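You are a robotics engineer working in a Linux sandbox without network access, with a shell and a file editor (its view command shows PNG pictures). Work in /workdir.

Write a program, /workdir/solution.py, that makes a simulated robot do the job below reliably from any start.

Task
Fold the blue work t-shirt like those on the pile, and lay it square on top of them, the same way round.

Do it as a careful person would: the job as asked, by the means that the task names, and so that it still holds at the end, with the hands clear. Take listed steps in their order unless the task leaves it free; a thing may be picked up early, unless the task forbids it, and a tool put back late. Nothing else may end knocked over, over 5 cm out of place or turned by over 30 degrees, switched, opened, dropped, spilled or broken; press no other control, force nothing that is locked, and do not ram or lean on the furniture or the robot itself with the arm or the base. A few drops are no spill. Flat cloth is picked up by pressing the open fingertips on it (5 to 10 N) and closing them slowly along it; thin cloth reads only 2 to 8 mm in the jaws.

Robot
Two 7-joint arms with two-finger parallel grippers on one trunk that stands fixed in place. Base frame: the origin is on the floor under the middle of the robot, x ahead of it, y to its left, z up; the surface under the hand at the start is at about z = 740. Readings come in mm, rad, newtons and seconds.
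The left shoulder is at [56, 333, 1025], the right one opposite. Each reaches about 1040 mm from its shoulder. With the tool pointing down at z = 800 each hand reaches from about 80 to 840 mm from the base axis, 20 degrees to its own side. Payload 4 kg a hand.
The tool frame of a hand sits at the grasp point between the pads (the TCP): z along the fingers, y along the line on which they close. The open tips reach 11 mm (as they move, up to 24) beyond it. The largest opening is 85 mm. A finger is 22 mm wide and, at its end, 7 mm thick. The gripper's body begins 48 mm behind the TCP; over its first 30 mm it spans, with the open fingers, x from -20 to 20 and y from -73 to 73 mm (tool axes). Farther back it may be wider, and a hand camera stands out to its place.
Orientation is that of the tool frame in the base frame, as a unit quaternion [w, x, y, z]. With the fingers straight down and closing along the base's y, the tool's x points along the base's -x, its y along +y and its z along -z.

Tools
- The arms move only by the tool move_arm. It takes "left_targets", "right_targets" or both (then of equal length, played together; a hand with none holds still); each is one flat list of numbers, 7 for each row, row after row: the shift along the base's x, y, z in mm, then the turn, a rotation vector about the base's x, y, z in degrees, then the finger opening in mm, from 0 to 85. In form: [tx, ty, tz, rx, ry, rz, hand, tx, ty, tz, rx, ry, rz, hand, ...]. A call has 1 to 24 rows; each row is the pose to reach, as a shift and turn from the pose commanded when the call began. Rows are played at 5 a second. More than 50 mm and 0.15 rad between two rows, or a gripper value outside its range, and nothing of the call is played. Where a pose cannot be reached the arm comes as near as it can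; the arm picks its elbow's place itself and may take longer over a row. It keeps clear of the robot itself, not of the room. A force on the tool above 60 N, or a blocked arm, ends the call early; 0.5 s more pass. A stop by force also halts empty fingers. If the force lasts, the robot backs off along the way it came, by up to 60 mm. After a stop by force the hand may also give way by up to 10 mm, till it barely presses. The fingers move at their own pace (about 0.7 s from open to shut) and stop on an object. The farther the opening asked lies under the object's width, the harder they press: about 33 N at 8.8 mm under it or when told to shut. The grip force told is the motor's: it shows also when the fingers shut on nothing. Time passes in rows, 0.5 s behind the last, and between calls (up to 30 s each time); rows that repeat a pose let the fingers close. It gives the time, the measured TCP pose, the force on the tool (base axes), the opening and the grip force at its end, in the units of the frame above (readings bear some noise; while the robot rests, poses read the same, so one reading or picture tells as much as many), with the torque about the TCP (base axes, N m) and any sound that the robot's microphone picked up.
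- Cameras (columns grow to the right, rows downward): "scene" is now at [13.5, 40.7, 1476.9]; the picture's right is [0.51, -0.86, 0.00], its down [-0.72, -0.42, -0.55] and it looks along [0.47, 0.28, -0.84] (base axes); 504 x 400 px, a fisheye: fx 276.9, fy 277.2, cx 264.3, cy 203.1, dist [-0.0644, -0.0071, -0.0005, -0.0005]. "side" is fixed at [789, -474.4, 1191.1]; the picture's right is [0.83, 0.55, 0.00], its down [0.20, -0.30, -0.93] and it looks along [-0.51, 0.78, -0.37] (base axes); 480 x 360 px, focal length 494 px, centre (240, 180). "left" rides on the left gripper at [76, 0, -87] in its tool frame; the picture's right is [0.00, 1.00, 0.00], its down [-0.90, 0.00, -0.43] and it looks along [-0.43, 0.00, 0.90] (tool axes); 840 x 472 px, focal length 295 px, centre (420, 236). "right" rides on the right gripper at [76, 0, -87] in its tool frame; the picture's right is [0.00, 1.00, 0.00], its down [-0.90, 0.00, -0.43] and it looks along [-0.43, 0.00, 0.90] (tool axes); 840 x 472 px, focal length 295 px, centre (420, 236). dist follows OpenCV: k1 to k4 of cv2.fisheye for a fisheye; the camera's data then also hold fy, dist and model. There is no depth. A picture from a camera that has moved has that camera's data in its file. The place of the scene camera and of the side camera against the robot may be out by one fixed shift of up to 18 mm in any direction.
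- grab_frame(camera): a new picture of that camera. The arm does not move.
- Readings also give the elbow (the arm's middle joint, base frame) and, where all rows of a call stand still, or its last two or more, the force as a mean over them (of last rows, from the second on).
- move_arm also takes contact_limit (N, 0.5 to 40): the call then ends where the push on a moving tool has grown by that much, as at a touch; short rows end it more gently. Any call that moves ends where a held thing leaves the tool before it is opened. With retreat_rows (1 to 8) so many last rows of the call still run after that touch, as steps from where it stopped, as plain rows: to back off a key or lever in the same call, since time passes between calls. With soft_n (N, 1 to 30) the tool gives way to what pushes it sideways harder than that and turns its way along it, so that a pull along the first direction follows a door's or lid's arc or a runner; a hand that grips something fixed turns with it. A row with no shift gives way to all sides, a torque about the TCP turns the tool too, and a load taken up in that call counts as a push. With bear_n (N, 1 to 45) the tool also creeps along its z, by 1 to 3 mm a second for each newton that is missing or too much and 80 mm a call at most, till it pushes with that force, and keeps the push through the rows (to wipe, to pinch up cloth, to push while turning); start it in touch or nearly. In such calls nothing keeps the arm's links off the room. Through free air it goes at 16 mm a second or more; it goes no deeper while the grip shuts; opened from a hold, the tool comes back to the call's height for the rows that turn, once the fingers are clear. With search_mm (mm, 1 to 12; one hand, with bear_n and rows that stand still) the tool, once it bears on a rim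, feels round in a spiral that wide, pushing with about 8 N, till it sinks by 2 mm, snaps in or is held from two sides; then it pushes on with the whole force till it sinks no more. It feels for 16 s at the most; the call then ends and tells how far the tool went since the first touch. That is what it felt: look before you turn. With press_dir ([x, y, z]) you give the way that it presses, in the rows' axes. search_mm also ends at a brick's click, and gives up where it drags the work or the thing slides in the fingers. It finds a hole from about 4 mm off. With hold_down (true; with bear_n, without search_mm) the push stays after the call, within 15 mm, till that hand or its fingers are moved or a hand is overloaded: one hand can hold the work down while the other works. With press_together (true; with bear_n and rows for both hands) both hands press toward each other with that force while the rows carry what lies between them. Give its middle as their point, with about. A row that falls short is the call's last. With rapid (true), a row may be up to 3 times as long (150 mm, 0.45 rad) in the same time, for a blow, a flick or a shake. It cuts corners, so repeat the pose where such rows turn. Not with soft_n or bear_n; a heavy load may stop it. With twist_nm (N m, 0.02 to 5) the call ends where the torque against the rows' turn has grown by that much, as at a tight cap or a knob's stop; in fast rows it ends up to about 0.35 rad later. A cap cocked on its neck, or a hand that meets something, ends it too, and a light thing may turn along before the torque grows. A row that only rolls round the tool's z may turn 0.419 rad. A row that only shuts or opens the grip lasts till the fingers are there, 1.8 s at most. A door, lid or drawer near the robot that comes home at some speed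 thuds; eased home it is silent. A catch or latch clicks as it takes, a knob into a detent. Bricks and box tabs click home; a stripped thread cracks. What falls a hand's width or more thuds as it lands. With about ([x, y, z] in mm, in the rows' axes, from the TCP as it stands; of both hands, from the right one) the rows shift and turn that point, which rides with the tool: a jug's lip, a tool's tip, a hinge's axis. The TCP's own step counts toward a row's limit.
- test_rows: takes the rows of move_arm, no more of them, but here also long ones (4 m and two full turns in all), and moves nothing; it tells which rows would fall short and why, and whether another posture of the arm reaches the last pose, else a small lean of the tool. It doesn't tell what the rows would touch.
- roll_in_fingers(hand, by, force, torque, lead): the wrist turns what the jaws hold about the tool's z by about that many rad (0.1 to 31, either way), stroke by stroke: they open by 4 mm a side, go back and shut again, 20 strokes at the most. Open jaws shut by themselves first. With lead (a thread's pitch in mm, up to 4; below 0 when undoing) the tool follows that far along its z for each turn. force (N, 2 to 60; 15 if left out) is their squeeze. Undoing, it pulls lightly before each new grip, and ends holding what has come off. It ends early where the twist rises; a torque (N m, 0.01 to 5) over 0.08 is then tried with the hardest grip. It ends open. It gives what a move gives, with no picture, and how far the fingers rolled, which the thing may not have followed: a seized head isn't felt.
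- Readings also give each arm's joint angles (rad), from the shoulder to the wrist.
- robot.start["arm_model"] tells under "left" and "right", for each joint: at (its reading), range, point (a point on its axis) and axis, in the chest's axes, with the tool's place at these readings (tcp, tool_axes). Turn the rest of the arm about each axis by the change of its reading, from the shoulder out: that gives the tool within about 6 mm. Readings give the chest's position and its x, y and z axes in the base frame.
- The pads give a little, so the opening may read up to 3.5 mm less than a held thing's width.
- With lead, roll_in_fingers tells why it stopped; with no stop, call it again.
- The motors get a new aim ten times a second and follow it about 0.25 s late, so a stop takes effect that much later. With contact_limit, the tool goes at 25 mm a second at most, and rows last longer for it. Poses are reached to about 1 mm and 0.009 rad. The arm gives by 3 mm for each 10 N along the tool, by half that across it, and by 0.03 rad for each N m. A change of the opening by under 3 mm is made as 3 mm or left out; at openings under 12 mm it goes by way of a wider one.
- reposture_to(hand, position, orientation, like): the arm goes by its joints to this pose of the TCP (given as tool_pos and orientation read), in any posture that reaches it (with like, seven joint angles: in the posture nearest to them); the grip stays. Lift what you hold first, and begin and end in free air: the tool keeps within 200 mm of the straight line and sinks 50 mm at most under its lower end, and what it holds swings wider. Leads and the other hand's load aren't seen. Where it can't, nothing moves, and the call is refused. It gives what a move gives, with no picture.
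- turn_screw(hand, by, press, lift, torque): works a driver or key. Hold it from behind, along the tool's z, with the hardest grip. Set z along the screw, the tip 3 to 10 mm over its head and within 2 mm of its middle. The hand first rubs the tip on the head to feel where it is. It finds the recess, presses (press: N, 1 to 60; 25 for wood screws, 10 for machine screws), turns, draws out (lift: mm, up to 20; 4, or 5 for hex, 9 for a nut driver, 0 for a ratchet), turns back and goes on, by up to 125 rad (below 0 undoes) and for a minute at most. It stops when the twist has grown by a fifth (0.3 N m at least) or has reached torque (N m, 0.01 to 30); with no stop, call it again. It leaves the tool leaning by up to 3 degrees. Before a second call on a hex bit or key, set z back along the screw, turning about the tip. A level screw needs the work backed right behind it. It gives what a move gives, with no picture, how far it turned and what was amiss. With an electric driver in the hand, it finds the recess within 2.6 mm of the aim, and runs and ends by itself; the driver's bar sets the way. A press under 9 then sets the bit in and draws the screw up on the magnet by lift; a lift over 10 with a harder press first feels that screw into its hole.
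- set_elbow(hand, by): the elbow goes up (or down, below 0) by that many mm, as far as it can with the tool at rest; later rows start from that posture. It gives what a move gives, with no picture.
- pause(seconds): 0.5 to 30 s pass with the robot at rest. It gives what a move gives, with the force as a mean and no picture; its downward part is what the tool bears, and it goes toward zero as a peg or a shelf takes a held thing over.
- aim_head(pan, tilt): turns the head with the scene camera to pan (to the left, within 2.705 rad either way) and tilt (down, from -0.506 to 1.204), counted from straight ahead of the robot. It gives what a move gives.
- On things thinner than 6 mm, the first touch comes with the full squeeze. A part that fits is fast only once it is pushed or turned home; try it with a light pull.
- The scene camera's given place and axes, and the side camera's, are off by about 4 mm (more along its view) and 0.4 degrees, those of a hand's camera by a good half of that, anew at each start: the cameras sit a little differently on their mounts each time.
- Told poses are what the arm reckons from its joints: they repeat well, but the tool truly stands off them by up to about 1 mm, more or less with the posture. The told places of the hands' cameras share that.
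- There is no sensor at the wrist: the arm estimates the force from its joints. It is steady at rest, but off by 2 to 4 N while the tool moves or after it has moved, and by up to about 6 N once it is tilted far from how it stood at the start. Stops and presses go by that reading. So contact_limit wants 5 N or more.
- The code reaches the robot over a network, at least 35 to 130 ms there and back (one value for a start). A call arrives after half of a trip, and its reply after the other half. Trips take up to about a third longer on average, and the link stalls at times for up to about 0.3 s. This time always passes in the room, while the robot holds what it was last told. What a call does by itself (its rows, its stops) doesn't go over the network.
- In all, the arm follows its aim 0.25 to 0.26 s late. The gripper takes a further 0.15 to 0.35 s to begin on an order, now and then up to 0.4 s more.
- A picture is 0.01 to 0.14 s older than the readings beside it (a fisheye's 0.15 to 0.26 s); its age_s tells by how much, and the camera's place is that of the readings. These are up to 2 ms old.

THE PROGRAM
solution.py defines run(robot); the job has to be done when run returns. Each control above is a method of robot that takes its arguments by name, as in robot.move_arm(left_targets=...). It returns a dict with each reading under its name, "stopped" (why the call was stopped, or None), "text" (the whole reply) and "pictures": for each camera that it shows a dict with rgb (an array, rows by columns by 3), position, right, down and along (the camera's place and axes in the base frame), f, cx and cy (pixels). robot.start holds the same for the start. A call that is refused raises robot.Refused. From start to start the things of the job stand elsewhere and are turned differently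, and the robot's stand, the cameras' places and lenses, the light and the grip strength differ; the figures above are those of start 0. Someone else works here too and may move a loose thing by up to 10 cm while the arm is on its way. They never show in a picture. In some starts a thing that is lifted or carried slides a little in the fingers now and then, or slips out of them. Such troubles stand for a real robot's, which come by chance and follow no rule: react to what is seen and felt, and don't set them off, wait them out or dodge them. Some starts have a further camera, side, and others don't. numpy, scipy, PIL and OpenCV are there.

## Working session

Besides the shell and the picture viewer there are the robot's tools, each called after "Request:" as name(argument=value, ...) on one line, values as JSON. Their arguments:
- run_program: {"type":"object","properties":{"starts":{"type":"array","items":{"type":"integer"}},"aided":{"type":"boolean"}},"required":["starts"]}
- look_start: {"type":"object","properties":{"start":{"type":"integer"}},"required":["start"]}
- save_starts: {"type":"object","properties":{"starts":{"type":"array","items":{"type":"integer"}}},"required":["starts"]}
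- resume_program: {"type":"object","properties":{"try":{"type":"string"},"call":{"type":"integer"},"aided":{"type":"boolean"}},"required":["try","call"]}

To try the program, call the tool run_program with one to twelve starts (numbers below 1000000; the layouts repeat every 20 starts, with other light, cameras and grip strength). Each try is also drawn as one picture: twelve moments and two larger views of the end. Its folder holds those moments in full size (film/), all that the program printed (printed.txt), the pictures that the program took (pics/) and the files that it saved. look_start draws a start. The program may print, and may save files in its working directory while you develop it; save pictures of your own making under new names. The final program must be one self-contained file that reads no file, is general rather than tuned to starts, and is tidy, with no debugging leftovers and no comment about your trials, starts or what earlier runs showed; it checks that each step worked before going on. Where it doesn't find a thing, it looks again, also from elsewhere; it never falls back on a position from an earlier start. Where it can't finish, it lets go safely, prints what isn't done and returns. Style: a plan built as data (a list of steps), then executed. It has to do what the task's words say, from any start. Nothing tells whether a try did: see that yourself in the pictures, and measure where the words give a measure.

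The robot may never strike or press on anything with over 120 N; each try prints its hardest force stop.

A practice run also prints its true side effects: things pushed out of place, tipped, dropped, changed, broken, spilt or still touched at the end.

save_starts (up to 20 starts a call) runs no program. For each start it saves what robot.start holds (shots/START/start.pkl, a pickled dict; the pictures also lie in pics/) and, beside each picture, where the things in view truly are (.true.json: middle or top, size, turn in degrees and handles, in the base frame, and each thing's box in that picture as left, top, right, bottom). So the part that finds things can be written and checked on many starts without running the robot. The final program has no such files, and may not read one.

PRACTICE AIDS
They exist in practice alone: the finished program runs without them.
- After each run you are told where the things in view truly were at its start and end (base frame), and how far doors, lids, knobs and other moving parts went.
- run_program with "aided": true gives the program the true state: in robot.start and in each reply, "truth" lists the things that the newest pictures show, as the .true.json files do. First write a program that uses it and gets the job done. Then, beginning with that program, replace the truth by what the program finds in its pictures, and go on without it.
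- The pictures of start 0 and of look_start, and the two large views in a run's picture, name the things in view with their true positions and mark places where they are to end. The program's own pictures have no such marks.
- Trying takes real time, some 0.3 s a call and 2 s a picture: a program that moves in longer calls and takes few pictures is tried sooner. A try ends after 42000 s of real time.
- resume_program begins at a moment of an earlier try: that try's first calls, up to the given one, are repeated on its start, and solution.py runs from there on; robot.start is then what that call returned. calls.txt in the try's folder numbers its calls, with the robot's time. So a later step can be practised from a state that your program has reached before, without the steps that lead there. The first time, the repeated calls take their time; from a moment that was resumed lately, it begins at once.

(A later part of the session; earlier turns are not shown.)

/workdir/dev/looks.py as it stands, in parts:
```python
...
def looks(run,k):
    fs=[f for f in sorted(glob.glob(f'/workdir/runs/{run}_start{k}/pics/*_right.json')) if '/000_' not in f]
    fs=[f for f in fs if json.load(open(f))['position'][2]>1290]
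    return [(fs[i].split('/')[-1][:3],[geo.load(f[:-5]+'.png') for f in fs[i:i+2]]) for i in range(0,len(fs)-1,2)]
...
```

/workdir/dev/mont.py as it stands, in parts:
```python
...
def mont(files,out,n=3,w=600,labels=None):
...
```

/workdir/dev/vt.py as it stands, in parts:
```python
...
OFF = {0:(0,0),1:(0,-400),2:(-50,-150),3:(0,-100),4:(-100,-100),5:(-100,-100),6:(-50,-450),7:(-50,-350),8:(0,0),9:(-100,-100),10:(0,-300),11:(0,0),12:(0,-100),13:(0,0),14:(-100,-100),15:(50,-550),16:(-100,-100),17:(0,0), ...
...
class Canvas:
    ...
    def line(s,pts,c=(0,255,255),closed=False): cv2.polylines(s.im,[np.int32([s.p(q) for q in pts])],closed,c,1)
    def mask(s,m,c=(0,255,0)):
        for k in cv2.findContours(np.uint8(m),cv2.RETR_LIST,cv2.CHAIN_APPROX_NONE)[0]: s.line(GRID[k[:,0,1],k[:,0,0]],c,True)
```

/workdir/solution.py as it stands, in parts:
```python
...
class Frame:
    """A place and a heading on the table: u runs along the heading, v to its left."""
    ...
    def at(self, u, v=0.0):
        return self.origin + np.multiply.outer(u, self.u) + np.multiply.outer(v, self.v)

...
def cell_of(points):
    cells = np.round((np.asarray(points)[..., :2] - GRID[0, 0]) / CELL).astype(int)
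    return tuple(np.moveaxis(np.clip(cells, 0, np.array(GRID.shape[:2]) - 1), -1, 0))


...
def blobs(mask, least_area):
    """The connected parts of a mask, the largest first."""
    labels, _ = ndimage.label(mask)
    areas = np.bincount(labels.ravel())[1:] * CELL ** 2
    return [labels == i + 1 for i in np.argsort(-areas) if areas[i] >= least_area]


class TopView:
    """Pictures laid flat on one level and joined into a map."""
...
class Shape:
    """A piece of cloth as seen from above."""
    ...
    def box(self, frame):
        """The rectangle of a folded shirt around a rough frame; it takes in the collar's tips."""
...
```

Request:
run_program(starts=[4,15,19,0,1,6], aided=true)

```text
start 4: the program ran to its end; ended at 60 s after 32 calls; force stops 0; side effects: none; picture: runs/034_start4/film.png
truly, at the start (base frame, mm): blue work t-shirt middle [431.0, -20.0, 777.0], its own corners (two of the hem, then the upper outer ends) [[344.0, -82.0, 742.0], [418.0, 11.0, 742.0], [317.0, 70.0, 741.0], [397.0, -86.0, 741.0]], the middle of its top edge [513.0, 103.0, 742.0], 14% lying open; brush pot middle [536.0, 395.0, 765.0], turned -90.0 degrees; pot brush middle [634.0, 405.0, 802.0], turned -90.0 degrees; folded blue t-shirt middle [381.0, -452.0, 769.0], turned -89.0 degrees; folded blue t-shirt middle [398.0, -447.0, 749.0], turned -91.0 degrees; red towel middle [382.0, 497.0, 767.0], its own corners [[353.0, 518.0, 745.0], [309.0, 395.0, 745.0], [459.0, 453.0, 768.0], [477.0, 615.0, 741.0]], 25% lying open; brush block middle [634.0, 405.0, 753.0], turned -90.0 degrees; pot strainer middle [520.0, 491.0, 760.0], turned -90.0 degrees
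truly, at the end (base frame, mm): blue work t-shirt middle [431.0, -20.0, 777.0], its own corners (two of the hem, then the upper outer ends) [[344.0, -82.0, 742.0], [418.0, 11.0, 742.0], [317.0, 70.0, 741.0], [397.0, -86.0, 741.0]], the middle of its top edge [513.0, 103.0, 742.0], 14% lying open; red towel middle [382.0, 497.0, 767.0], its own corners [[353.0, 518.0, 745.0], [309.0, 395.0, 745.0], [459.0, 453.0, 768.0], [477.0, 615.0, 741.0]], 25% lying open; pot funnel middle [520.0, 573.0, 762.0], turned -90.0 degrees; steel tray middle [347.0, 487.0, 752.0], turned -90.0 degrees; pot strainer middle [520.0, 491.0, 760.0], turned -90.0 degrees; pot brush middle [634.0, 405.0, 802.0], turned -90.0 degrees; dust lid middle [608.0, 487.0, 750.0], turned -90.0 degrees; brush pot middle [536.0, 395.0, 765.0], turned -90.0 degrees
step: find the pile, the shirt and the free table
   look [ 352.   16. 1222.] [ 0.88  0.33 -0.07  0.9   0.11  1.84 -0.92] err 0.5
   look [ 466.   16. 1256.] [ 0.91  0.33 -0.02  0.9   0.38  1.6  -0.85] err 0.8
   look [ 352. -458. 1220.] [-0.18 -0.04  0.26  1.34 -0.03  1.74  0.44] err 1.9
   look [ 466. -458. 1255.] [-0.18 -0.03  0.27  1.33 -0.2   1.41  0.44] err 1.2
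   look [ 352.  -30. 1221.] [ 0.69  0.25 -0.25  1.02  0.14  1.81 -0.89] err 1.4
   look [ 466.  -29. 1256.] [ 0.72  0.25 -0.2   1.02  0.42  1.56 -0.85] err 0.4
   look [ 353.  -34. 1220.] [ 0.74  0.23 -0.14  1.04  0.12  1.8  -0.86] err 2.6
   look [ 466.  -33. 1254.] [ 0.77  0.23 -0.11  1.04  0.39  1.55 -0.82] err 2.2
step: show
[ 381.67865863 -451.98875408] 2.291831180523293 365.0 276.0 198.9654033379694 893.9654033379694 353.19251497719324 -298.80748502280676 740.700043999956 777.7002199989
   look [ 354. -202. 1219.] [ 0.38 -0.03 -0.06  1.34  0.04  1.74 -0.43] err 3.0
   look [ 466. -202. 1254.] [ 0.37 -0.03 -0.07  1.33  0.2   1.4  -0.44] err 2.7
   look [ 354.   69. 1219.] [ 0.92  0.48 -0.15  0.68  0.17  1.93 -1.  ] err 3.2
   look [ 467.   70. 1253.] [ 0.96  0.47 -0.05  0.69  0.43  1.69 -0.9 ] err 3.1
done

start 15: the program ran to its end; ended at 57 s after 32 calls; force stops 0; side effects: none; picture: runs/034_start15/film.png
truly, at the start (base frame, mm): blue work t-shirt middle [611.0, -512.0, 777.0], its own corners (two of the hem, then the upper outer ends) [[508.0, -539.0, 742.0], [610.0, -478.0, 742.0], [536.0, -387.0, 741.0], [556.0, -562.0, 741.0]], the middle of its top edge [732.0, -425.0, 742.0], 14% lying open; red towel middle [533.0, 47.0, 767.0], its own corners [[503.0, 68.0, 745.0], [459.0, -55.0, 745.0], [609.0, 3.0, 768.0], [627.0, 164.0, 741.0]], 25% lying open; steel tray middle [497.0, 37.0, 752.0], turned -90.0 degrees; pot strainer middle [670.0, 41.0, 760.0], turned -90.0 degrees; brush pot middle [686.0, -55.0, 765.0], turned -90.0 degrees; pot brush middle [784.0, -45.0, 802.0], turned -90.0 degrees; pot funnel middle [670.0, 123.0, 762.0], turned -90.0 degrees; dust lid middle [758.0, 37.0, 750.0], turned -90.0 degrees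; brush block middle [784.0, -45.0, 753.0], turned -90.0 degrees; folded blue t-shirt middle [531.0, -902.0, 769.0], turned -89.0 degrees; folded blue t-shirt middle [548.0, -897.0, 749.0], turned -91.0 degrees
truly, at the end (base frame, mm): blue work t-shirt middle [611.0, -512.0, 777.0], its own corners (two of the hem, then the upper outer ends) [[508.0, -539.0, 742.0], [610.0, -478.0, 742.0], [536.0, -387.0, 741.0], [556.0, -562.0, 741.0]], the middle of its top edge [732.0, -425.0, 742.0], 14% lying open
step: find the pile, the shirt and the free table
   look [ 352. -311. 1222.] [-0.11 -0.1  -0.15  1.39 -0.01  1.74 -0.04] err 0.3
   look [ 465. -311. 1257.] [-0.1  -0.09 -0.14  1.39  0.    1.36 -0.04] err 0.6
   look [ 352. -730. 1218.] [-1.    0.47 -0.01  0.69 -0.09  1.93  0.96] err 4.0
   look [ 466. -730. 1253.] [-1.04  0.48 -0.1   0.68 -0.35  1.69  0.86] err 3.6
   look [ 352. -478. 1219.] [-0.6  -0.01 -0.08  1.32 -0.06  1.74  0.52] err 2.8
   look [ 466. -479. 1253.] [-0.59  0.   -0.06  1.31 -0.25  1.42  0.52] err 3.4
   look [ 353. -475. 1218.] [-0.48 -0.01  0.02  1.32 -0.05  1.74  0.5 ] err 3.5
   look [ 465. -475. 1254.] [-0.48 -0.01  0.03  1.32 -0.23  1.41  0.49] err 2.6
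step: show
[ 533.70504911 -900.43896926] -0.3819718634205488 356.0 284.0 352.9134742404227 1029.9134742404226 -80.255644701135 -749.255644701135 741.1004399951601 781.7650907218248
   look [ 353. -650. 1220.] [-0.8   0.27  0.15  0.99 -0.13  1.82  0.9 ] err 1.8
   look [ 465. -651. 1254.] [-0.83  0.27  0.1   0.99 -0.41  1.57  0.86] err 2.7
   look [ 353. -275. 1219.] [-0.12 -0.08 -0.28  1.38 -0.    1.74 -0.16] err 2.8
   look [ 467. -275. 1253.] [-0.11 -0.07 -0.28  1.37  0.06  1.37 -0.17] err 3.5
done

start 19: the program ran to its end; ended at 55 s after 32 calls; force stops 0; side effects: none; picture: runs/034_start19/film.png
truly, at the start (base frame, mm): blue work t-shirt middle [469.0, -403.0, 777.0], its own corners (two of the hem, then the upper outer ends) [[364.0, -421.0, 742.0], [470.0, -369.0, 742.0], [403.0, -272.0, 741.0], [409.0, -448.0, 741.0]], the middle of its top edge [595.0, -326.0, 742.0], 14% lying open; pot brush middle [634.0, 55.0, 802.0], turned -90.0 degrees; brush pot middle [536.0, 45.0, 765.0], turned -90.0 degrees; red towel middle [383.0, 147.0, 767.0], its own corners [[353.0, 168.0, 745.0], [309.0, 45.0, 745.0], [459.0, 103.0, 768.0], [477.0, 264.0, 741.0]], 25% lying open; pot strainer middle [520.0, 141.0, 760.0], turned -90.0 degrees; folded blue t-shirt middle [381.0, -802.0, 769.0], turned -89.0 degrees; brush block middle [634.0, 55.0, 753.0], turned -90.0 degrees; folded blue t-shirt middle [398.0, -797.0, 749.0], turned -91.0 degrees; steel tray middle [347.0, 137.0, 752.0], turned -90.0 degrees; dust lid middle [608.0, 137.0, 750.0], turned -90.0 degrees; pot funnel middle [520.0, 223.0, 762.0], turned -90.0 degrees; brush pot leaflet middle [791.0, 72.0, 873.0], turned -90.0 degrees
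truly, at the end (base frame, mm): blue work t-shirt middle [469.0, -403.0, 777.0], its own corners (two of the hem, then the upper outer ends) [[364.0, -421.0, 742.0], [470.0, -369.0, 742.0], [403.0, -272.0, 741.0], [409.0, -448.0, 741.0]], the middle of its top edge [595.0, -326.0, 742.0], 14% lying open
step: find the pile, the shirt and the free table
   look [ 353. -306. 1222.] [-0.09 -0.1  -0.14  1.39 -0.01  1.74 -0.05] err 0.9
   look [ 466. -306. 1258.] [-0.09 -0.09 -0.14  1.38  0.01  1.37 -0.05] err 1.3
   look [ 352. -730. 1221.] [-0.97  0.47  0.06  0.68 -0.13  1.94  0.98] err 1.4
   look [ 465. -729. 1254.] [-1.01  0.48 -0.04  0.67 -0.39  1.7   0.87] err 2.8
   look [ 352. -382. 1220.] [-0.37 -0.09 -0.14  1.39 -0.04  1.74  0.22] err 1.9
   look [ 466. -382. 1255.] [-0.35 -0.08 -0.13  1.38 -0.11  1.37  0.22] err 1.2
   look [ 352. -385. 1221.] [-0.23 -0.09 -0.01  1.39 -0.03  1.74  0.21] err 0.6
   look [ 466. -385. 1255.] [-0.22 -0.08 -0.    1.38 -0.1   1.37  0.21] err 1.2
step: show
[ 383.1921773  -800.17947078] 0.5729577951308231 357.0 275.0 202.44584775086503 891.445847750865 2.098224527836919 -652.9017754721631 741.200175998592 778.7000439997801
   look [ 352. -550. 1221.] [-0.54  0.09  0.2   1.21 -0.09  1.77  0.71] err 1.1
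   look [ 466. -550. 1256.] [-0.54  0.09  0.19  1.21 -0.34  1.48  0.7 ] err 0.9
   look [ 353. -186. 1220.] [ 0.19 -0.   -0.3   1.31  0.05  1.74 -0.49] err 1.7
   look [ 465. -185. 1256.] [ 0.19 -0.   -0.3   1.31  0.22  1.41 -0.49] err 0.9
done

start 0: the program ran to its end; ended at 58 s after 32 calls; force stops 0; side effects: none; picture: runs/034_start0/film.png
truly, at the start (base frame, mm): blue work t-shirt middle [571.0, 43.0, 777.0], its own corners (two of the hem, then the upper outer ends) [[466.0, 22.0, 742.0], [571.0, 77.0, 742.0], [502.0, 172.0, 741.0], [513.0, -3.0, 741.0]], the middle of its top edge [696.0, 124.0, 742.0], 14% lying open; folded blue t-shirt middle [481.0, -352.0, 769.0], turned -89.0 degrees; folded blue t-shirt middle [498.0, -347.0, 749.0], turned -91.0 degrees; red towel middle [482.0, 597.0, 767.0], its own corners [[453.0, 618.0, 745.0], [409.0, 495.0, 745.0], [559.0, 553.0, 768.0], [577.0, 715.0, 741.0]], 25% lying open; brush pot middle [636.0, 495.0, 765.0], turned -90.0 degrees; steel tray middle [447.0, 587.0, 752.0], turned -90.0 degrees
truly, at the end (base frame, mm): blue work t-shirt middle [571.0, 43.0, 777.0], its own corners (two of the hem, then the upper outer ends) [[466.0, 22.0, 742.0], [571.0, 77.0, 742.0], [502.0, 172.0, 741.0], [513.0, -3.0, 741.0]], the middle of its top edge [696.0, 124.0, 742.0], 14% lying open; red towel middle [482.0, 597.0, 767.0], its own corners [[453.0, 618.0, 745.0], [409.0, 495.0, 745.0], [559.0, 553.0, 768.0], [577.0, 715.0, 741.0]], 25% lying open; steel tray middle [447.0, 587.0, 752.0], turned -90.0 degrees; pot funnel middle [620.0, 673.0, 762.0], turned -90.0 degrees; pot strainer middle [620.0, 591.0, 760.0], turned -90.0 degrees
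step: find the pile, the shirt and the free table
   look [ 352.   70. 1222.] [ 0.94  0.48 -0.12  0.67  0.15  1.94 -0.99] err 0.6
   look [ 465.   70. 1256.] [ 0.98  0.47 -0.02  0.68  0.42  1.7  -0.88] err 0.3
   look [ 352. -355. 1220.] [-0.09 -0.1   0.01  1.4  -0.01  1.74  0.1 ] err 1.3
   look [ 466. -354. 1255.] [-0.09 -0.09  0.02  1.39 -0.05  1.36  0.11] err 1.4
   look [ 352.   68. 1220.] [ 0.87  0.48 -0.3   0.69  0.25  1.94 -1.04] err 2.4
   look [ 465.   67. 1255.] [ 0.91  0.47 -0.19  0.69  0.52  1.71 -0.92] err 1.0
   look [ 353.   69. 1217.] [ 0.89  0.46 -0.21  0.71  0.19  1.91 -1.01] err 4.8
   look [ 466.   70. 1252.] [ 0.92  0.47 -0.17  0.7   0.5   1.7  -0.92] err 4.6
step: show
[ 478.3357987 -350.9335909] 1.1459155902616465 357.0 274.0 296.10187393526405 989.101873935264 469.6071720717107 -202.3928279282893 744.3188594555041 777.90004399956
   look [ 353. -101. 1217.] [ 0.5   0.11 -0.26  1.2   0.1   1.75 -0.73] err 4.8
   look [ 465. -101. 1252.] [ 0.51  0.11 -0.24  1.21  0.35  1.46 -0.72] err 4.6
   look [ 353.   69. 1218.] [ 0.88  0.47 -0.25  0.7   0.22  1.92 -1.02] err 4.5
   look [ 467.   68. 1253.] [ 0.92  0.47 -0.15  0.7   0.48  1.69 -0.91] err 4.2
done

start 1: the program ran to its end; ended at 56 s after 32 calls; force stops 0; side effects: none; picture: runs/034_start1/film.png
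truly, at the start (base frame, mm): blue work t-shirt middle [607.0, -282.0, 777.0], its own corners (two of the hem, then the upper outer ends) [[515.0, -336.0, 742.0], [596.0, -250.0, 742.0], [500.0, -182.0, 741.0], [567.0, -345.0, 741.0]], the middle of its top edge [699.0, -166.0, 742.0], 14% lying open; brush pot middle [636.0, 95.0, 765.0], turned -90.0 degrees; red towel middle [482.0, 197.0, 767.0], its own corners [[453.0, 218.0, 745.0], [409.0, 95.0, 745.0], [559.0, 153.0, 768.0], [577.0, 315.0, 741.0]], 25% lying open; steel tray middle [447.0, 187.0, 752.0], turned -90.0 degrees; pot brush middle [734.0, 105.0, 802.0], turned -90.0 degrees; pot strainer middle [620.0, 191.0, 760.0], turned -90.0 degrees
truly, at the end (base frame, mm): blue work t-shirt middle [607.0, -282.0, 777.0], its own corners (two of the hem, then the upper outer ends) [[515.0, -336.0, 742.0], [596.0, -250.0, 742.0], [500.0, -182.0, 741.0], [567.0, -345.0, 741.0]], the middle of its top edge [699.0, -166.0, 742.0], 14% lying open
step: find the pile, the shirt and the free table
   look [ 352. -277. 1222.] [-0.04 -0.08 -0.2   1.38  0.    1.75 -0.16] err 0.4
   look [ 465. -278. 1256.] [-0.04 -0.08 -0.2   1.37  0.06  1.37 -0.16] err 0.4
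   look [ 352. -730. 1221.] [-1.01  0.47 -0.03  0.67 -0.07  1.94  0.95] err 1.1
   look [ 465. -730. 1255.] [-1.04  0.48 -0.12  0.66 -0.33  1.7   0.85] err 1.3
   look [ 353. -332. 1220.] [-0.34 -0.09 -0.28  1.39 -0.04  1.74  0.06] err 1.7
   look [ 465. -332. 1255.] [-0.33 -0.1  -0.27  1.39 -0.06  1.36  0.05] err 1.5
   look [ 352. -330. 1221.] [-0.21 -0.1  -0.18  1.39 -0.02  1.75  0.03] err 1.4
   look [ 465. -329. 1254.] [-0.21 -0.1  -0.17  1.4  -0.03  1.36  0.03] err 2.3
step: show
[ 481.92630441 -750.38068838] 0.38197186342054873 358.0 278.0 298.90097022415523 997.9009702241552 63.80936945564872 -602.1906305443513 741.3001759991199 779.200087999032
   look [ 351. -501. 1220.] [-0.52  0.01  0.06  1.3  -0.06  1.74  0.57] err 2.4
   look [ 465. -500. 1254.] [-0.51  0.02  0.07  1.29 -0.26  1.43  0.56] err 2.2
   look [ 351. -129. 1219.] [ 0.22  0.08 -0.5   1.23  0.11  1.76 -0.68] err 3.2
   look [ 465. -129. 1254.] [ 0.23  0.08 -0.48  1.23  0.35  1.46 -0.67] err 2.1
done

start 6: the program ran to its end; ended at 57 s after 32 calls; force stops 0; side effects: none; picture: runs/034_start6/film.png
truly, at the start (base frame, mm): blue work t-shirt middle [579.0, -406.0, 777.0], its own corners (two of the hem, then the upper outer ends) [[477.0, -437.0, 742.0], [576.0, -373.0, 742.0], [498.0, -284.0, 741.0], [525.0, -458.0, 741.0]], the middle of its top edge [695.0, -314.0, 742.0], 14% lying open; folded blue t-shirt middle [431.0, -802.0, 769.0], turned -89.0 degrees; folded blue t-shirt middle [448.0, -797.0, 749.0], turned -91.0 degrees; pot brush middle [684.0, 55.0, 802.0], turned -90.0 degrees; brush pot middle [586.0, 45.0, 765.0], turned -90.0 degrees; red towel middle [433.0, 147.0, 767.0], its own corners [[403.0, 168.0, 745.0], [359.0, 45.0, 745.0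], [509.0, 103.0, 768.0], [527.0, 264.0, 741.0]], 25% lying open; steel tray middle [397.0, 137.0, 752.0], turned -90.0 degrees; pot strainer middle [570.0, 141.0, 760.0], turned -90.0 degrees; brush block middle [684.0, 55.0, 753.0], turned -90.0 degrees
truly, at the end (base frame, mm): blue work t-shirt middle [579.0, -406.0, 777.0], its own corners (two of the hem, then the upper outer ends) [[477.0, -437.0, 742.0], [576.0, -373.0, 742.0], [498.0, -284.0, 741.0], [525.0, -458.0, 741.0]], the middle of its top edge [695.0, -314.0, 742.0], 14% lying open
step: find the pile, the shirt and the free table
   look [ 352. -334. 1222.] [-0.19 -0.1  -0.15  1.39 -0.01  1.75  0.04] err 1.1
   look [ 466. -334. 1257.] [-0.18 -0.09 -0.14  1.38 -0.03  1.37  0.04] err 1.0
   look [ 353. -729. 1220.] [-1.    0.47 -0.    0.68 -0.09  1.93  0.96] err 2.0
   look [ 466. -730. 1254.] [-1.03  0.48 -0.1   0.68 -0.35  1.7   0.86] err 2.2
   look [ 353. -382. 1220.] [-0.42 -0.09 -0.19  1.39 -0.04  1.74  0.22] err 1.3
   look [ 465. -382. 1255.] [-0.41 -0.09 -0.17  1.38 -0.12  1.37  0.22] err 1.7
   look [ 353. -378. 1219.] [-0.32 -0.09 -0.11  1.39 -0.04  1.74  0.2 ] err 2.5
   look [ 466. -378. 1255.] [-0.3  -0.08 -0.1   1.38 -0.11  1.37  0.2 ] err 1.4
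step: show
[ 427.78241634 -800.9671606 ] -0.5729577951308231 355.0 277.0 248.22224132004123 941.2222413200412 17.30048487742306 -652.6995151225769 740.8 777.8004399916401
   look [ 354. -551. 1220.] [-0.62  0.09  0.1   1.21 -0.08  1.76  0.7 ] err 2.3
   look [ 465. -551. 1254.] [-0.62  0.09  0.09  1.21 -0.32  1.47  0.69] err 2.8
   look [ 353. -178. 1220.] [ 0.08  0.01 -0.44  1.3   0.05  1.74 -0.51] err 1.8
   look [ 467. -178. 1255.] [ 0.09  0.01 -0.44  1.3   0.24  1.41 -0.51] err 1.8
done
```

```bash
cd /workdir && cp old/solution_034.py solution.py && cat > dev/pilelook.py <<'EOF'
exec(open('/workdir/dev/looks.py').read().split("if __name__")[0])
ims=[];lab=[]
for a in sys.argv[1:]:
    r,k=a.split('_'); k=int(k); dx,dy=OFF[k%20]; L=looks(r,k); T=Frame((481+dx,-352+dy),1)
    v=TopView(L[1][1],768); m=[m for m in blobs(v.cloth,30000) if m[cell_of(T.origin)]][0]; b=Shape(m).box(T)
    c=Canvas(v.rgb,200+dx,740+dx,-572+dy,-132+dy,0.7,0.7); c.mask(m)
    c.line(b.frame.at(np.array([-1,-1,1,1])*b.length/2,np.array([-1,1,1,-1])*b.width/2),(0,255,255),True)
    ims.append(c.im); lab.append(f'{a} {b.length:.0f}x{b.width:.0f} {b.frame.angle:.1f}')
mont(ims,'/workdir/v/m.png',3,560,lab)
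EOF
python3 dev/pilelook.py 034_4 034_0 034_19 034_15 034_1 034_6
```

```text
(no output)
```

View /workdir/v/m.png

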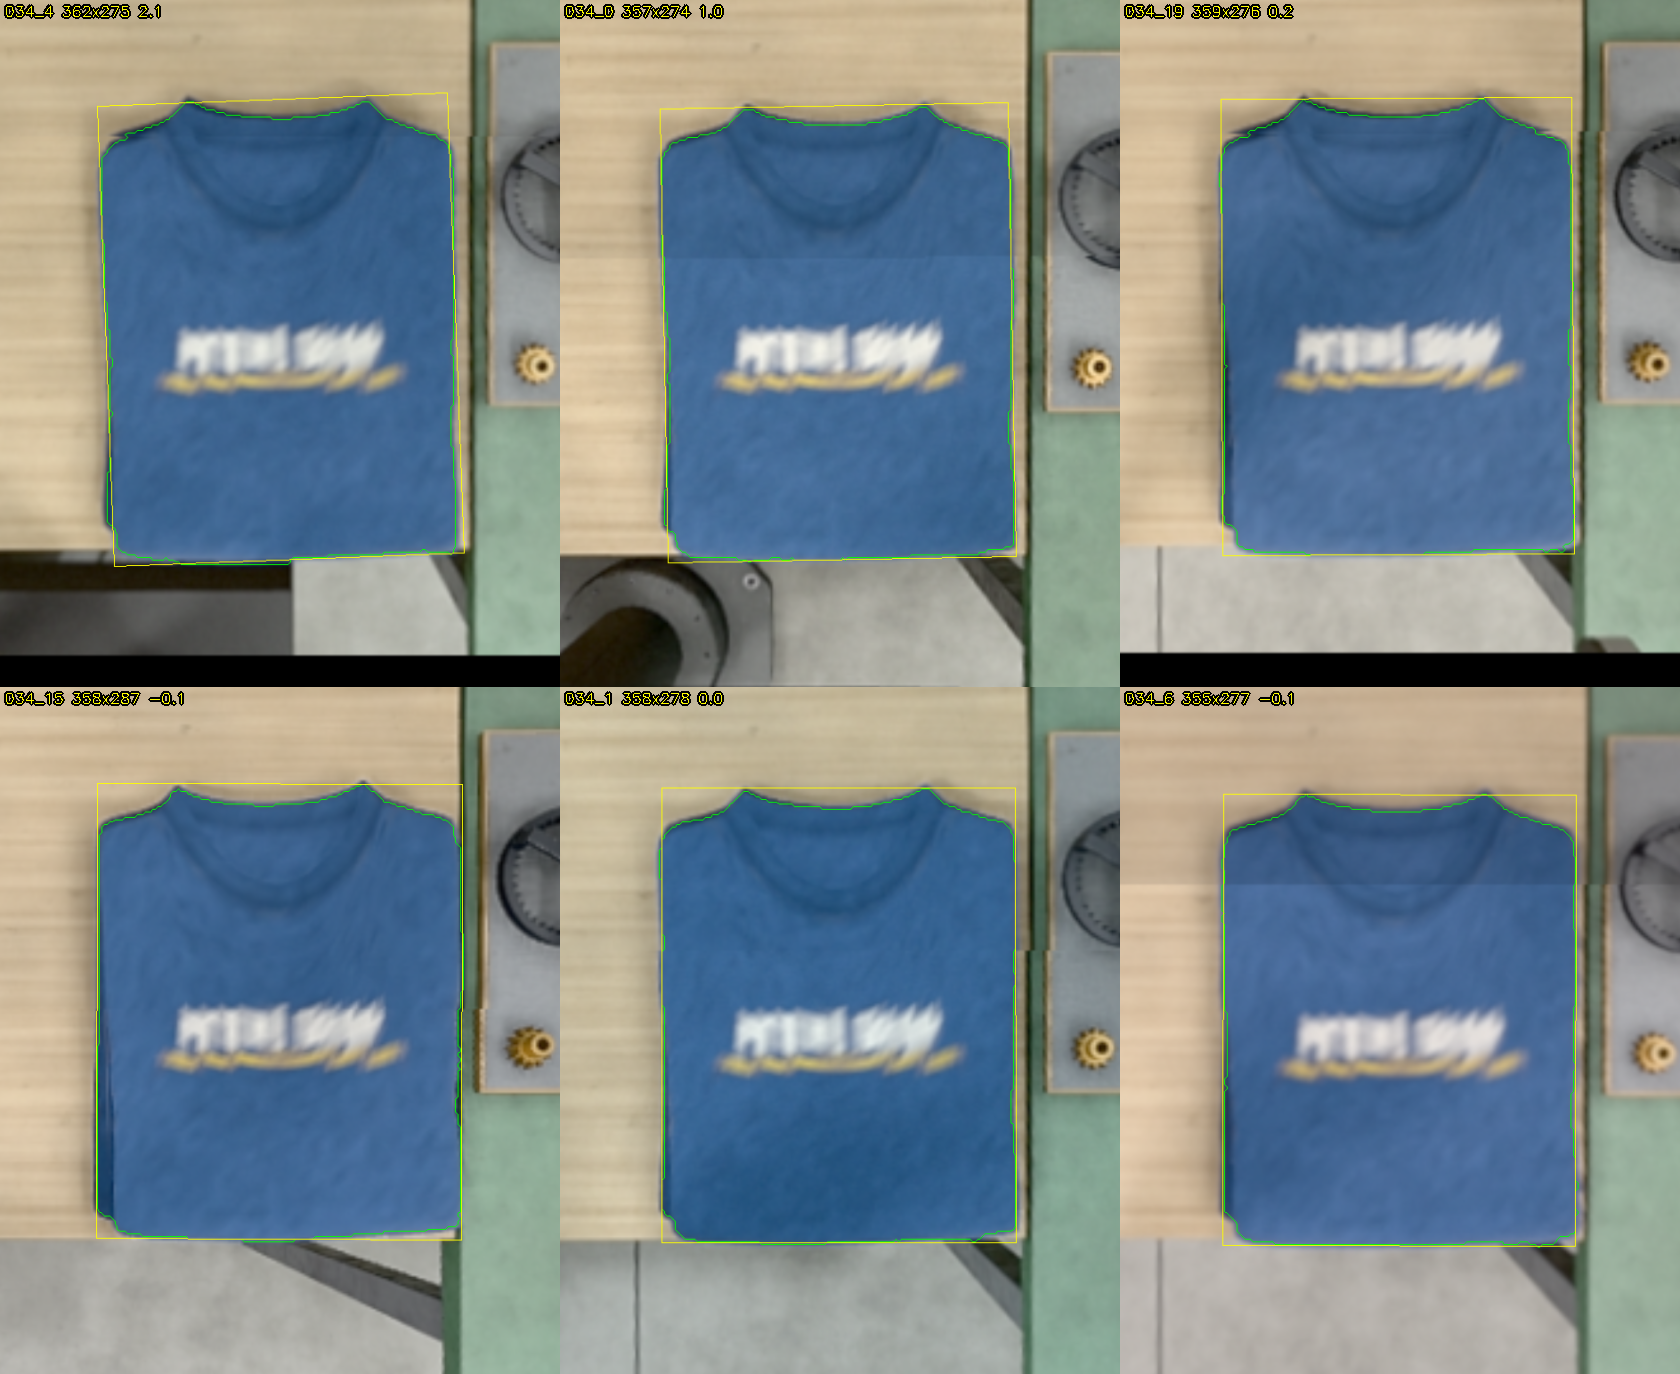

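```bash
cd /workdir && cat src/a_base.py src/b_vision.py src/c_steps.py | cmp - solution.py && tail -3 solution.py
```

```text
            index, upset = steps.index(trouble.back_to or step), True
    left_over = job.faults + [name for name, _ in PLAN[index:]]
    print("not done: " + "; ".join(left_over) if left_over else "done")
```

Request:
run_program(starts=[142,143,147,150,139,128])

```text
start 142: the program ran to its end; ended at 347 s after 155 calls; force stops 0; side effects: none; picture: runs/035_start142/film.png
truly, at the start (base frame, mm): blue work t-shirt middle [539.0, -83.0, 777.0], its own corners (two of the hem, then the upper outer ends) [[453.0, -147.0, 742.0], [525.0, -53.0, 742.0], [421.0, 4.0, 741.0], [506.0, -150.0, 741.0]], the middle of its top edge [617.0, 43.0, 742.0], 14% lying open; pot brush middle [684.0, 355.0, 802.0], turned -90.0 degrees; brush pot middle [586.0, 345.0, 765.0], turned -90.0 degrees; brush block middle [684.0, 355.0, 753.0], turned -90.0 degrees; pot strainer middle [570.0, 441.0, 760.0], turned -90.0 degrees; red towel middle [432.0, 447.0, 767.0], its own corners [[403.0, 468.0, 745.0], [359.0, 345.0, 745.0], [509.0, 403.0, 768.0], [527.0, 565.0, 741.0]], 25% lying open; steel tray middle [397.0, 437.0, 752.0], turned -90.0 degrees; dust lid middle [658.0, 437.0, 750.0], turned -90.0 degrees; brush pot leaflet middle [841.0, 372.0, 873.0], turned -90.0 degrees; pot funnel middle [570.0, 523.0, 762.0], turned -90.0 degrees; folded blue t-shirt middle [431.0, -502.0, 769.0], turned -89.0 degrees
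truly, at the end (base frame, mm): blue work t-shirt middle [403.0, -517.0, 793.0], its own corners (two of the hem, then the upper outer ends) [[562.0, -419.0, 794.0], [540.0, -589.0, 789.0], [476.0, -576.0, 797.0], [444.0, -419.0, 794.0]], the middle of its top edge [573.0, -490.0, 791.0], 28% lying open; red towel middle [432.0, 447.0, 767.0], its own corners [[403.0, 468.0, 745.0], [359.0, 345.0, 745.0], [509.0, 403.0, 768.0], [527.0, 565.0, 741.0]], 25% lying open; pot funnel middle [570.0, 523.0, 762.0], turned -90.0 degrees; steel tray middle [397.0, 437.0, 752.0], turned -90.0 degrees; pot strainer middle [570.0, 441.0, 760.0], turned -90.0 degrees
step: find the pile, the shirt and the free table
step: open the shirt by its sleeves
step: lay it out face down
step: fold in the sleeves
step: bring the hem on to the table
step: fold in the lower sides
step: draw the side seams straight
step: tuck in what sticks out
step: fold it in half
step: turn it round on the table
step: bring the pile within reach
step: lay the shirt on the pile
step: check how it lies
step: put the pile back in its place
done

start 143: the program ran to its end; ended at 305 s after 143 calls; force stops 0; side effects: none; picture: runs/035_start143/film.png
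truly, at the start (base frame, mm): blue work t-shirt middle [559.0, -32.0, 777.0], its own corners (two of the hem, then the upper outer ends) [[462.0, -76.0, 742.0], [552.0, 1.0, 742.0], [463.0, 78.0, 741.0], [512.0, -90.0, 741.0]], the middle of its top edge [662.0, 74.0, 742.0], 14% lying open; folded blue t-shirt middle [481.0, -452.0, 769.0], turned -89.0 degrees; folded blue t-shirt middle [498.0, -447.0, 749.0], turned -91.0 degrees; brush pot middle [636.0, 395.0, 765.0], turned -90.0 degrees; red towel middle [482.0, 497.0, 767.0], its own corners [[453.0, 518.0, 745.0], [409.0, 395.0, 745.0], [559.0, 453.0, 768.0], [577.0, 615.0, 741.0]], 25% lying open
truly, at the end (base frame, mm): blue work t-shirt middle [461.0, -449.0, 794.0], its own corners (two of the hem, then the upper outer ends) [[591.0, -379.0, 790.0], [586.0, -528.0, 783.0], [530.0, -530.0, 811.0], [538.0, -385.0, 802.0]], the middle of its top edge [646.0, -418.0, 782.0], 28% lying open; red towel middle [482.0, 497.0, 767.0], its own corners [[453.0, 518.0, 745.0], [409.0, 395.0, 745.0], [559.0, 453.0, 768.0], [577.0, 615.0, 741.0]], 25% lying open; steel tray middle [447.0, 487.0, 752.0], turned -90.0 degrees; pot funnel middle [620.0, 573.0, 762.0], turned -90.0 degrees; pot strainer middle [620.0, 491.0, 760.0], turned -90.0 degrees
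step: find the pile, the shirt and the free table
step: open the shirt by its sleeves
step: lay it out face down
step: fold in the sleeves
step: bring the hem on to the table
step: fold in the lower sides
step: draw the side seams straight
step: tuck in what sticks out
step: fold it in half
step: turn it round on the table
step: bring the pile within reach
step: lay the shirt on the pile
step: check how it lies
step: put the pile back in its place
done

start 147: the program ran to its end; ended at 384 s after 174 calls; force stops 0; side effects: none; picture: runs/035_start147/film.png
truly, at the start (base frame, mm): blue work t-shirt middle [539.0, -268.0, 777.0], its own corners (two of the hem, then the upper outer ends) [[459.0, -338.0, 742.0], [523.0, -239.0, 742.0], [416.0, -190.0, 741.0], [512.0, -337.0, 741.0]], the middle of its top edge [608.0, -137.0, 742.0], 14% lying open; folded blue t-shirt middle [431.0, -702.0, 769.0], turned -89.0 degrees; folded blue t-shirt middle [448.0, -697.0, 749.0], turned -91.0 degrees; red towel middle [433.0, 247.0, 767.0], its own corners [[403.0, 268.0, 745.0], [359.0, 145.0, 745.0], [509.0, 203.0, 768.0], [527.0, 364.0, 741.0]], 25% lying open; brush pot middle [586.0, 145.0, 765.0], turned -90.0 degrees; steel tray middle [397.0, 237.0, 752.0], turned -90.0 degrees; pot brush middle [684.0, 155.0, 802.0], turned -90.0 degrees; planet gear middle [402.0, -906.0, 762.0], turned -90.0 degrees; pot strainer middle [570.0, 241.0, 760.0], turned -90.0 degrees; ring gear middle [537.0, -936.0, 775.0], turned -90.0 degrees
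truly, at the end (base frame, mm): blue work t-shirt middle [417.0, -701.0, 794.0], its own corners (two of the hem, then the upper outer ends) [[562.0, -594.0, 781.0], [533.0, -793.0, 787.0], [485.0, -796.0, 788.0], [508.0, -632.0, 782.0]], the middle of its top edge [591.0, -690.0, 781.0], 30% lying open
step: find the pile, the shirt and the free table
step: open the shirt by its sleeves
step: lay it out face down
step: fold in the sleeves
step: bring the hem on to the table
step: fold in the lower sides
step: draw the side seams straight
step: tuck in what sticks out
step: fold it in half
step: turn it round on the table
step: bring the pile within reach
step: lay the shirt on the pile
step: check how it lies
step: put the pile back in its place
done

start 150: the program ran to its end; ended at 378 s after 186 calls; force stops 0; side effects: none; picture: runs/035_start150/film.png
truly, at the start (base frame, mm): blue work t-shirt middle [554.0, -187.0, 777.0], its own corners (two of the hem, then the upper outer ends) [[448.0, -188.0, 742.0], [561.0, -154.0, 742.0], [511.0, -48.0, 741.0], [489.0, -222.0, 741.0]], the middle of its top edge [692.0, -131.0, 742.0], 14% lying open; folded blue t-shirt middle [481.0, -652.0, 769.0], turned -89.0 degrees; folded blue t-shirt middle [498.0, -647.0, 749.0], turned -91.0 degrees; red towel middle [483.0, 297.0, 767.0], its own corners [[453.0, 318.0, 745.0], [409.0, 195.0, 745.0], [559.0, 253.0, 768.0], [577.0, 414.0, 741.0]], 25% lying open; steel tray middle [447.0, 287.0, 752.0], turned -90.0 degrees; planet gear middle [452.0, -856.0, 762.0], turned -90.0 degrees; brush pot middle [636.0, 195.0, 765.0], turned -90.0 degrees
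truly, at the end (base frame, mm): blue work t-shirt middle [448.0, -650.0, 795.0], its own corners (two of the hem, then the upper outer ends) [[598.0, -550.0, 781.0], [621.0, -758.0, 786.0], [515.0, -722.0, 804.0], [501.0, -599.0, 786.0]], the middle of its top edge [612.0, -621.0, 781.0], 28% lying open
step: find the pile, the shirt and the free table
step: open the shirt by its sleeves
step: lay it out face down
step: fold in the sleeves
step: bring the hem on to the table
step: fold in the lower sides
step: draw the side seams straight
step: tuck in what sticks out
step: fold it in half
step: turn it round on the table
step: bring the pile within reach
step: lay the shirt on the pile
step: check how it lies
step: put the pile back in its place
done

start 139: the program ran to its end; ended at 380 s after 170 calls; force stops 0; side effects: none; picture: runs/035_start139/film.png
truly, at the start (base frame, mm): blue work t-shirt middle [469.0, -403.0, 777.0], its own corners (two of the hem, then the upper outer ends) [[364.0, -421.0, 742.0], [470.0, -369.0, 742.0], [403.0, -272.0, 741.0], [409.0, -448.0, 741.0]], the middle of its top edge [595.0, -326.0, 742.0], 14% lying open; pot brush middle [634.0, 55.0, 802.0], turned -90.0 degrees; folded blue t-shirt middle [381.0, -802.0, 769.0], turned -89.0 degrees; brush pot middle [536.0, 45.0, 765.0], turned -90.0 degrees; folded blue t-shirt middle [398.0, -797.0, 749.0], turned -91.0 degrees; brush block middle [634.0, 55.0, 753.0], turned -90.0 degrees; pot strainer middle [520.0, 141.0, 760.0], turned -90.0 degrees; brush pot leaflet middle [791.0, 72.0, 873.0], turned -90.0 degrees; dust lid middle [608.0, 137.0, 750.0], turned -90.0 degrees; red towel middle [383.0, 147.0, 767.0], its own corners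 [[353.0, 168.0, 745.0], [309.0, 45.0, 745.0], [459.0, 103.0, 768.0], [477.0, 264.0, 741.0]], 25% lying open; pot funnel middle [520.0, 223.0, 762.0], turned -90.0 degrees; steel tray middle [347.0, 137.0, 752.0], turned -90.0 degrees
truly, at the end (base frame, mm): blue work t-shirt middle [343.0, -799.0, 790.0], its own corners (two of the hem, then the upper outer ends) [[426.0, -734.0, 781.0], [419.0, -916.0, 784.0], [419.0, -972.0, 752.0], [433.0, -747.0, 784.0]], the middle of its top edge [552.0, -755.0, 786.0], 33% lying open
step: find the pile, the shirt and the free table
step: open the shirt by its sleeves
step: lay it out face down
step: fold in the sleeves
step: bring the hem on to the table
step: fold in the lower sides
step: draw the side seams straight
step: tuck in what sticks out
step: fold it in half
step: turn it round on the table
step: bring the pile within reach
step: lay the shirt on the pile
step: check how it lies
step: put the pile back in its place
done

start 128: the program ran to its end; ended at 333 s after 149 calls; force stops 0; side effects: none; picture: runs/035_start128/film.png
truly, at the start (base frame, mm): blue work t-shirt middle [603.0, 128.0, 777.0], its own corners (two of the hem, then the upper outer ends) [[511.0, 75.0, 742.0], [593.0, 160.0, 742.0], [498.0, 229.0, 741.0], [563.0, 66.0, 741.0]], the middle of its top edge [697.0, 243.0, 742.0], 14% lying open; folded blue t-shirt middle [481.0, -352.0, 769.0], turned -89.0 degrees; brush pot middle [636.0, 495.0, 765.0], turned -90.0 degrees; folded blue t-shirt middle [498.0, -347.0, 749.0], turned -91.0 degrees; pot brush middle [734.0, 505.0, 802.0], turned -90.0 degrees; red towel middle [482.0, 597.0, 767.0], its own corners [[453.0, 618.0, 745.0], [409.0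, 495.0, 745.0], [559.0, 553.0, 768.0], [577.0, 715.0, 741.0]], 25% lying open; steel tray middle [447.0, 587.0, 752.0], turned -90.0 degrees; pot strainer middle [620.0, 591.0, 760.0], turned -90.0 degrees; brush block middle [734.0, 505.0, 753.0], turned -90.0 degrees
truly, at the end (base frame, mm): blue work t-shirt middle [461.0, -354.0, 795.0], its own corners (two of the hem, then the upper outer ends) [[596.0, -261.0, 785.0], [596.0, -422.0, 784.0], [541.0, -422.0, 800.0], [533.0, -301.0, 797.0]], the middle of its top edge [640.0, -342.0, 781.0], 27% lying open; red towel middle [482.0, 597.0, 767.0], its own corners [[453.0, 618.0, 745.0], [409.0, 495.0, 745.0], [559.0, 553.0, 768.0], [577.0, 715.0, 741.0]], 25% lying open; steel tray middle [447.0, 587.0, 752.0], turned -90.0 degrees; pot funnel middle [620.0, 673.0, 762.0], turned -90.0 degrees; pot strainer middle [620.0, 591.0, 760.0], turned -90.0 degrees
step: find the pile, the shirt and the free table
step: open the shirt by its sleeves
step: lay it out face down
step: fold in the sleeves
step: bring the hem on to the table
step: fold in the lower sides
step: draw the side seams straight
step: tuck in what sticks out
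step: fold it in half
step: turn it round on the table
step: bring the pile within reach
step: lay the shirt on the pile
step: check how it lies
step: put the pile back in its place
done
```

```bash
cd /workdir; python3 dev/ends.py 035 560 142 143 147 150 139 128
```

```text
142 pile box 356x273 at [-0.  1.] turn 0.0 | extent u -179 176 v -137 139 | own 355x276 fill 0.95
142 end box 352x290 at [ -1. -11.] turn -3.6 | extent u -195 172 v -156 135 | own 362x301 fill 0.89
143 pile box 358x275 at [-1.  2.] turn -0.2 | extent u -180 176 v -137 141 | own 356x278 fill 0.95
143 end box 370x276 at [2. 5.] turn 1.0 | extent u -186 188 v -144 144 | own 372x286 fill 0.90
147 pile box 359x276 at [ 4. -1.] turn -0.2 | extent u -176 182 v -140 140 | own 357x280 fill 0.94
147 end box 370x303 at [3. 0.] turn 4.2 | extent u -183 182 v -155 164 | own 372x320 fill 0.86
150 pile box 356x273 at [3. 0.] turn 0.0 | extent u -176 180 v -137 140 | own 355x277 fill 0.94
150 end box 360x292 at [-6.  8.] turn 1.7 | extent u -189 174 v -142 157 | own 360x297 fill 0.91
139 pile box 357x277 at [-2.  2.] turn -1.0 | extent u -181 178 v -139 143 | own 356x278 fill 0.95
139 end box 387x307 at [-6.  4.] turn 0.2 | extent u -212 187 v -168 165 | own 398x333 fill 0.82
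128 pile box 359x272 at [-1. -1.] turn 0.2 | extent u -182 176 v -139 139 | own 358x278 fill 0.94
128 end box 366x270 at [-3. -2.] turn -0.8 | extent u -187 178 v -148 137 | own 367x284 fill 0.89
```

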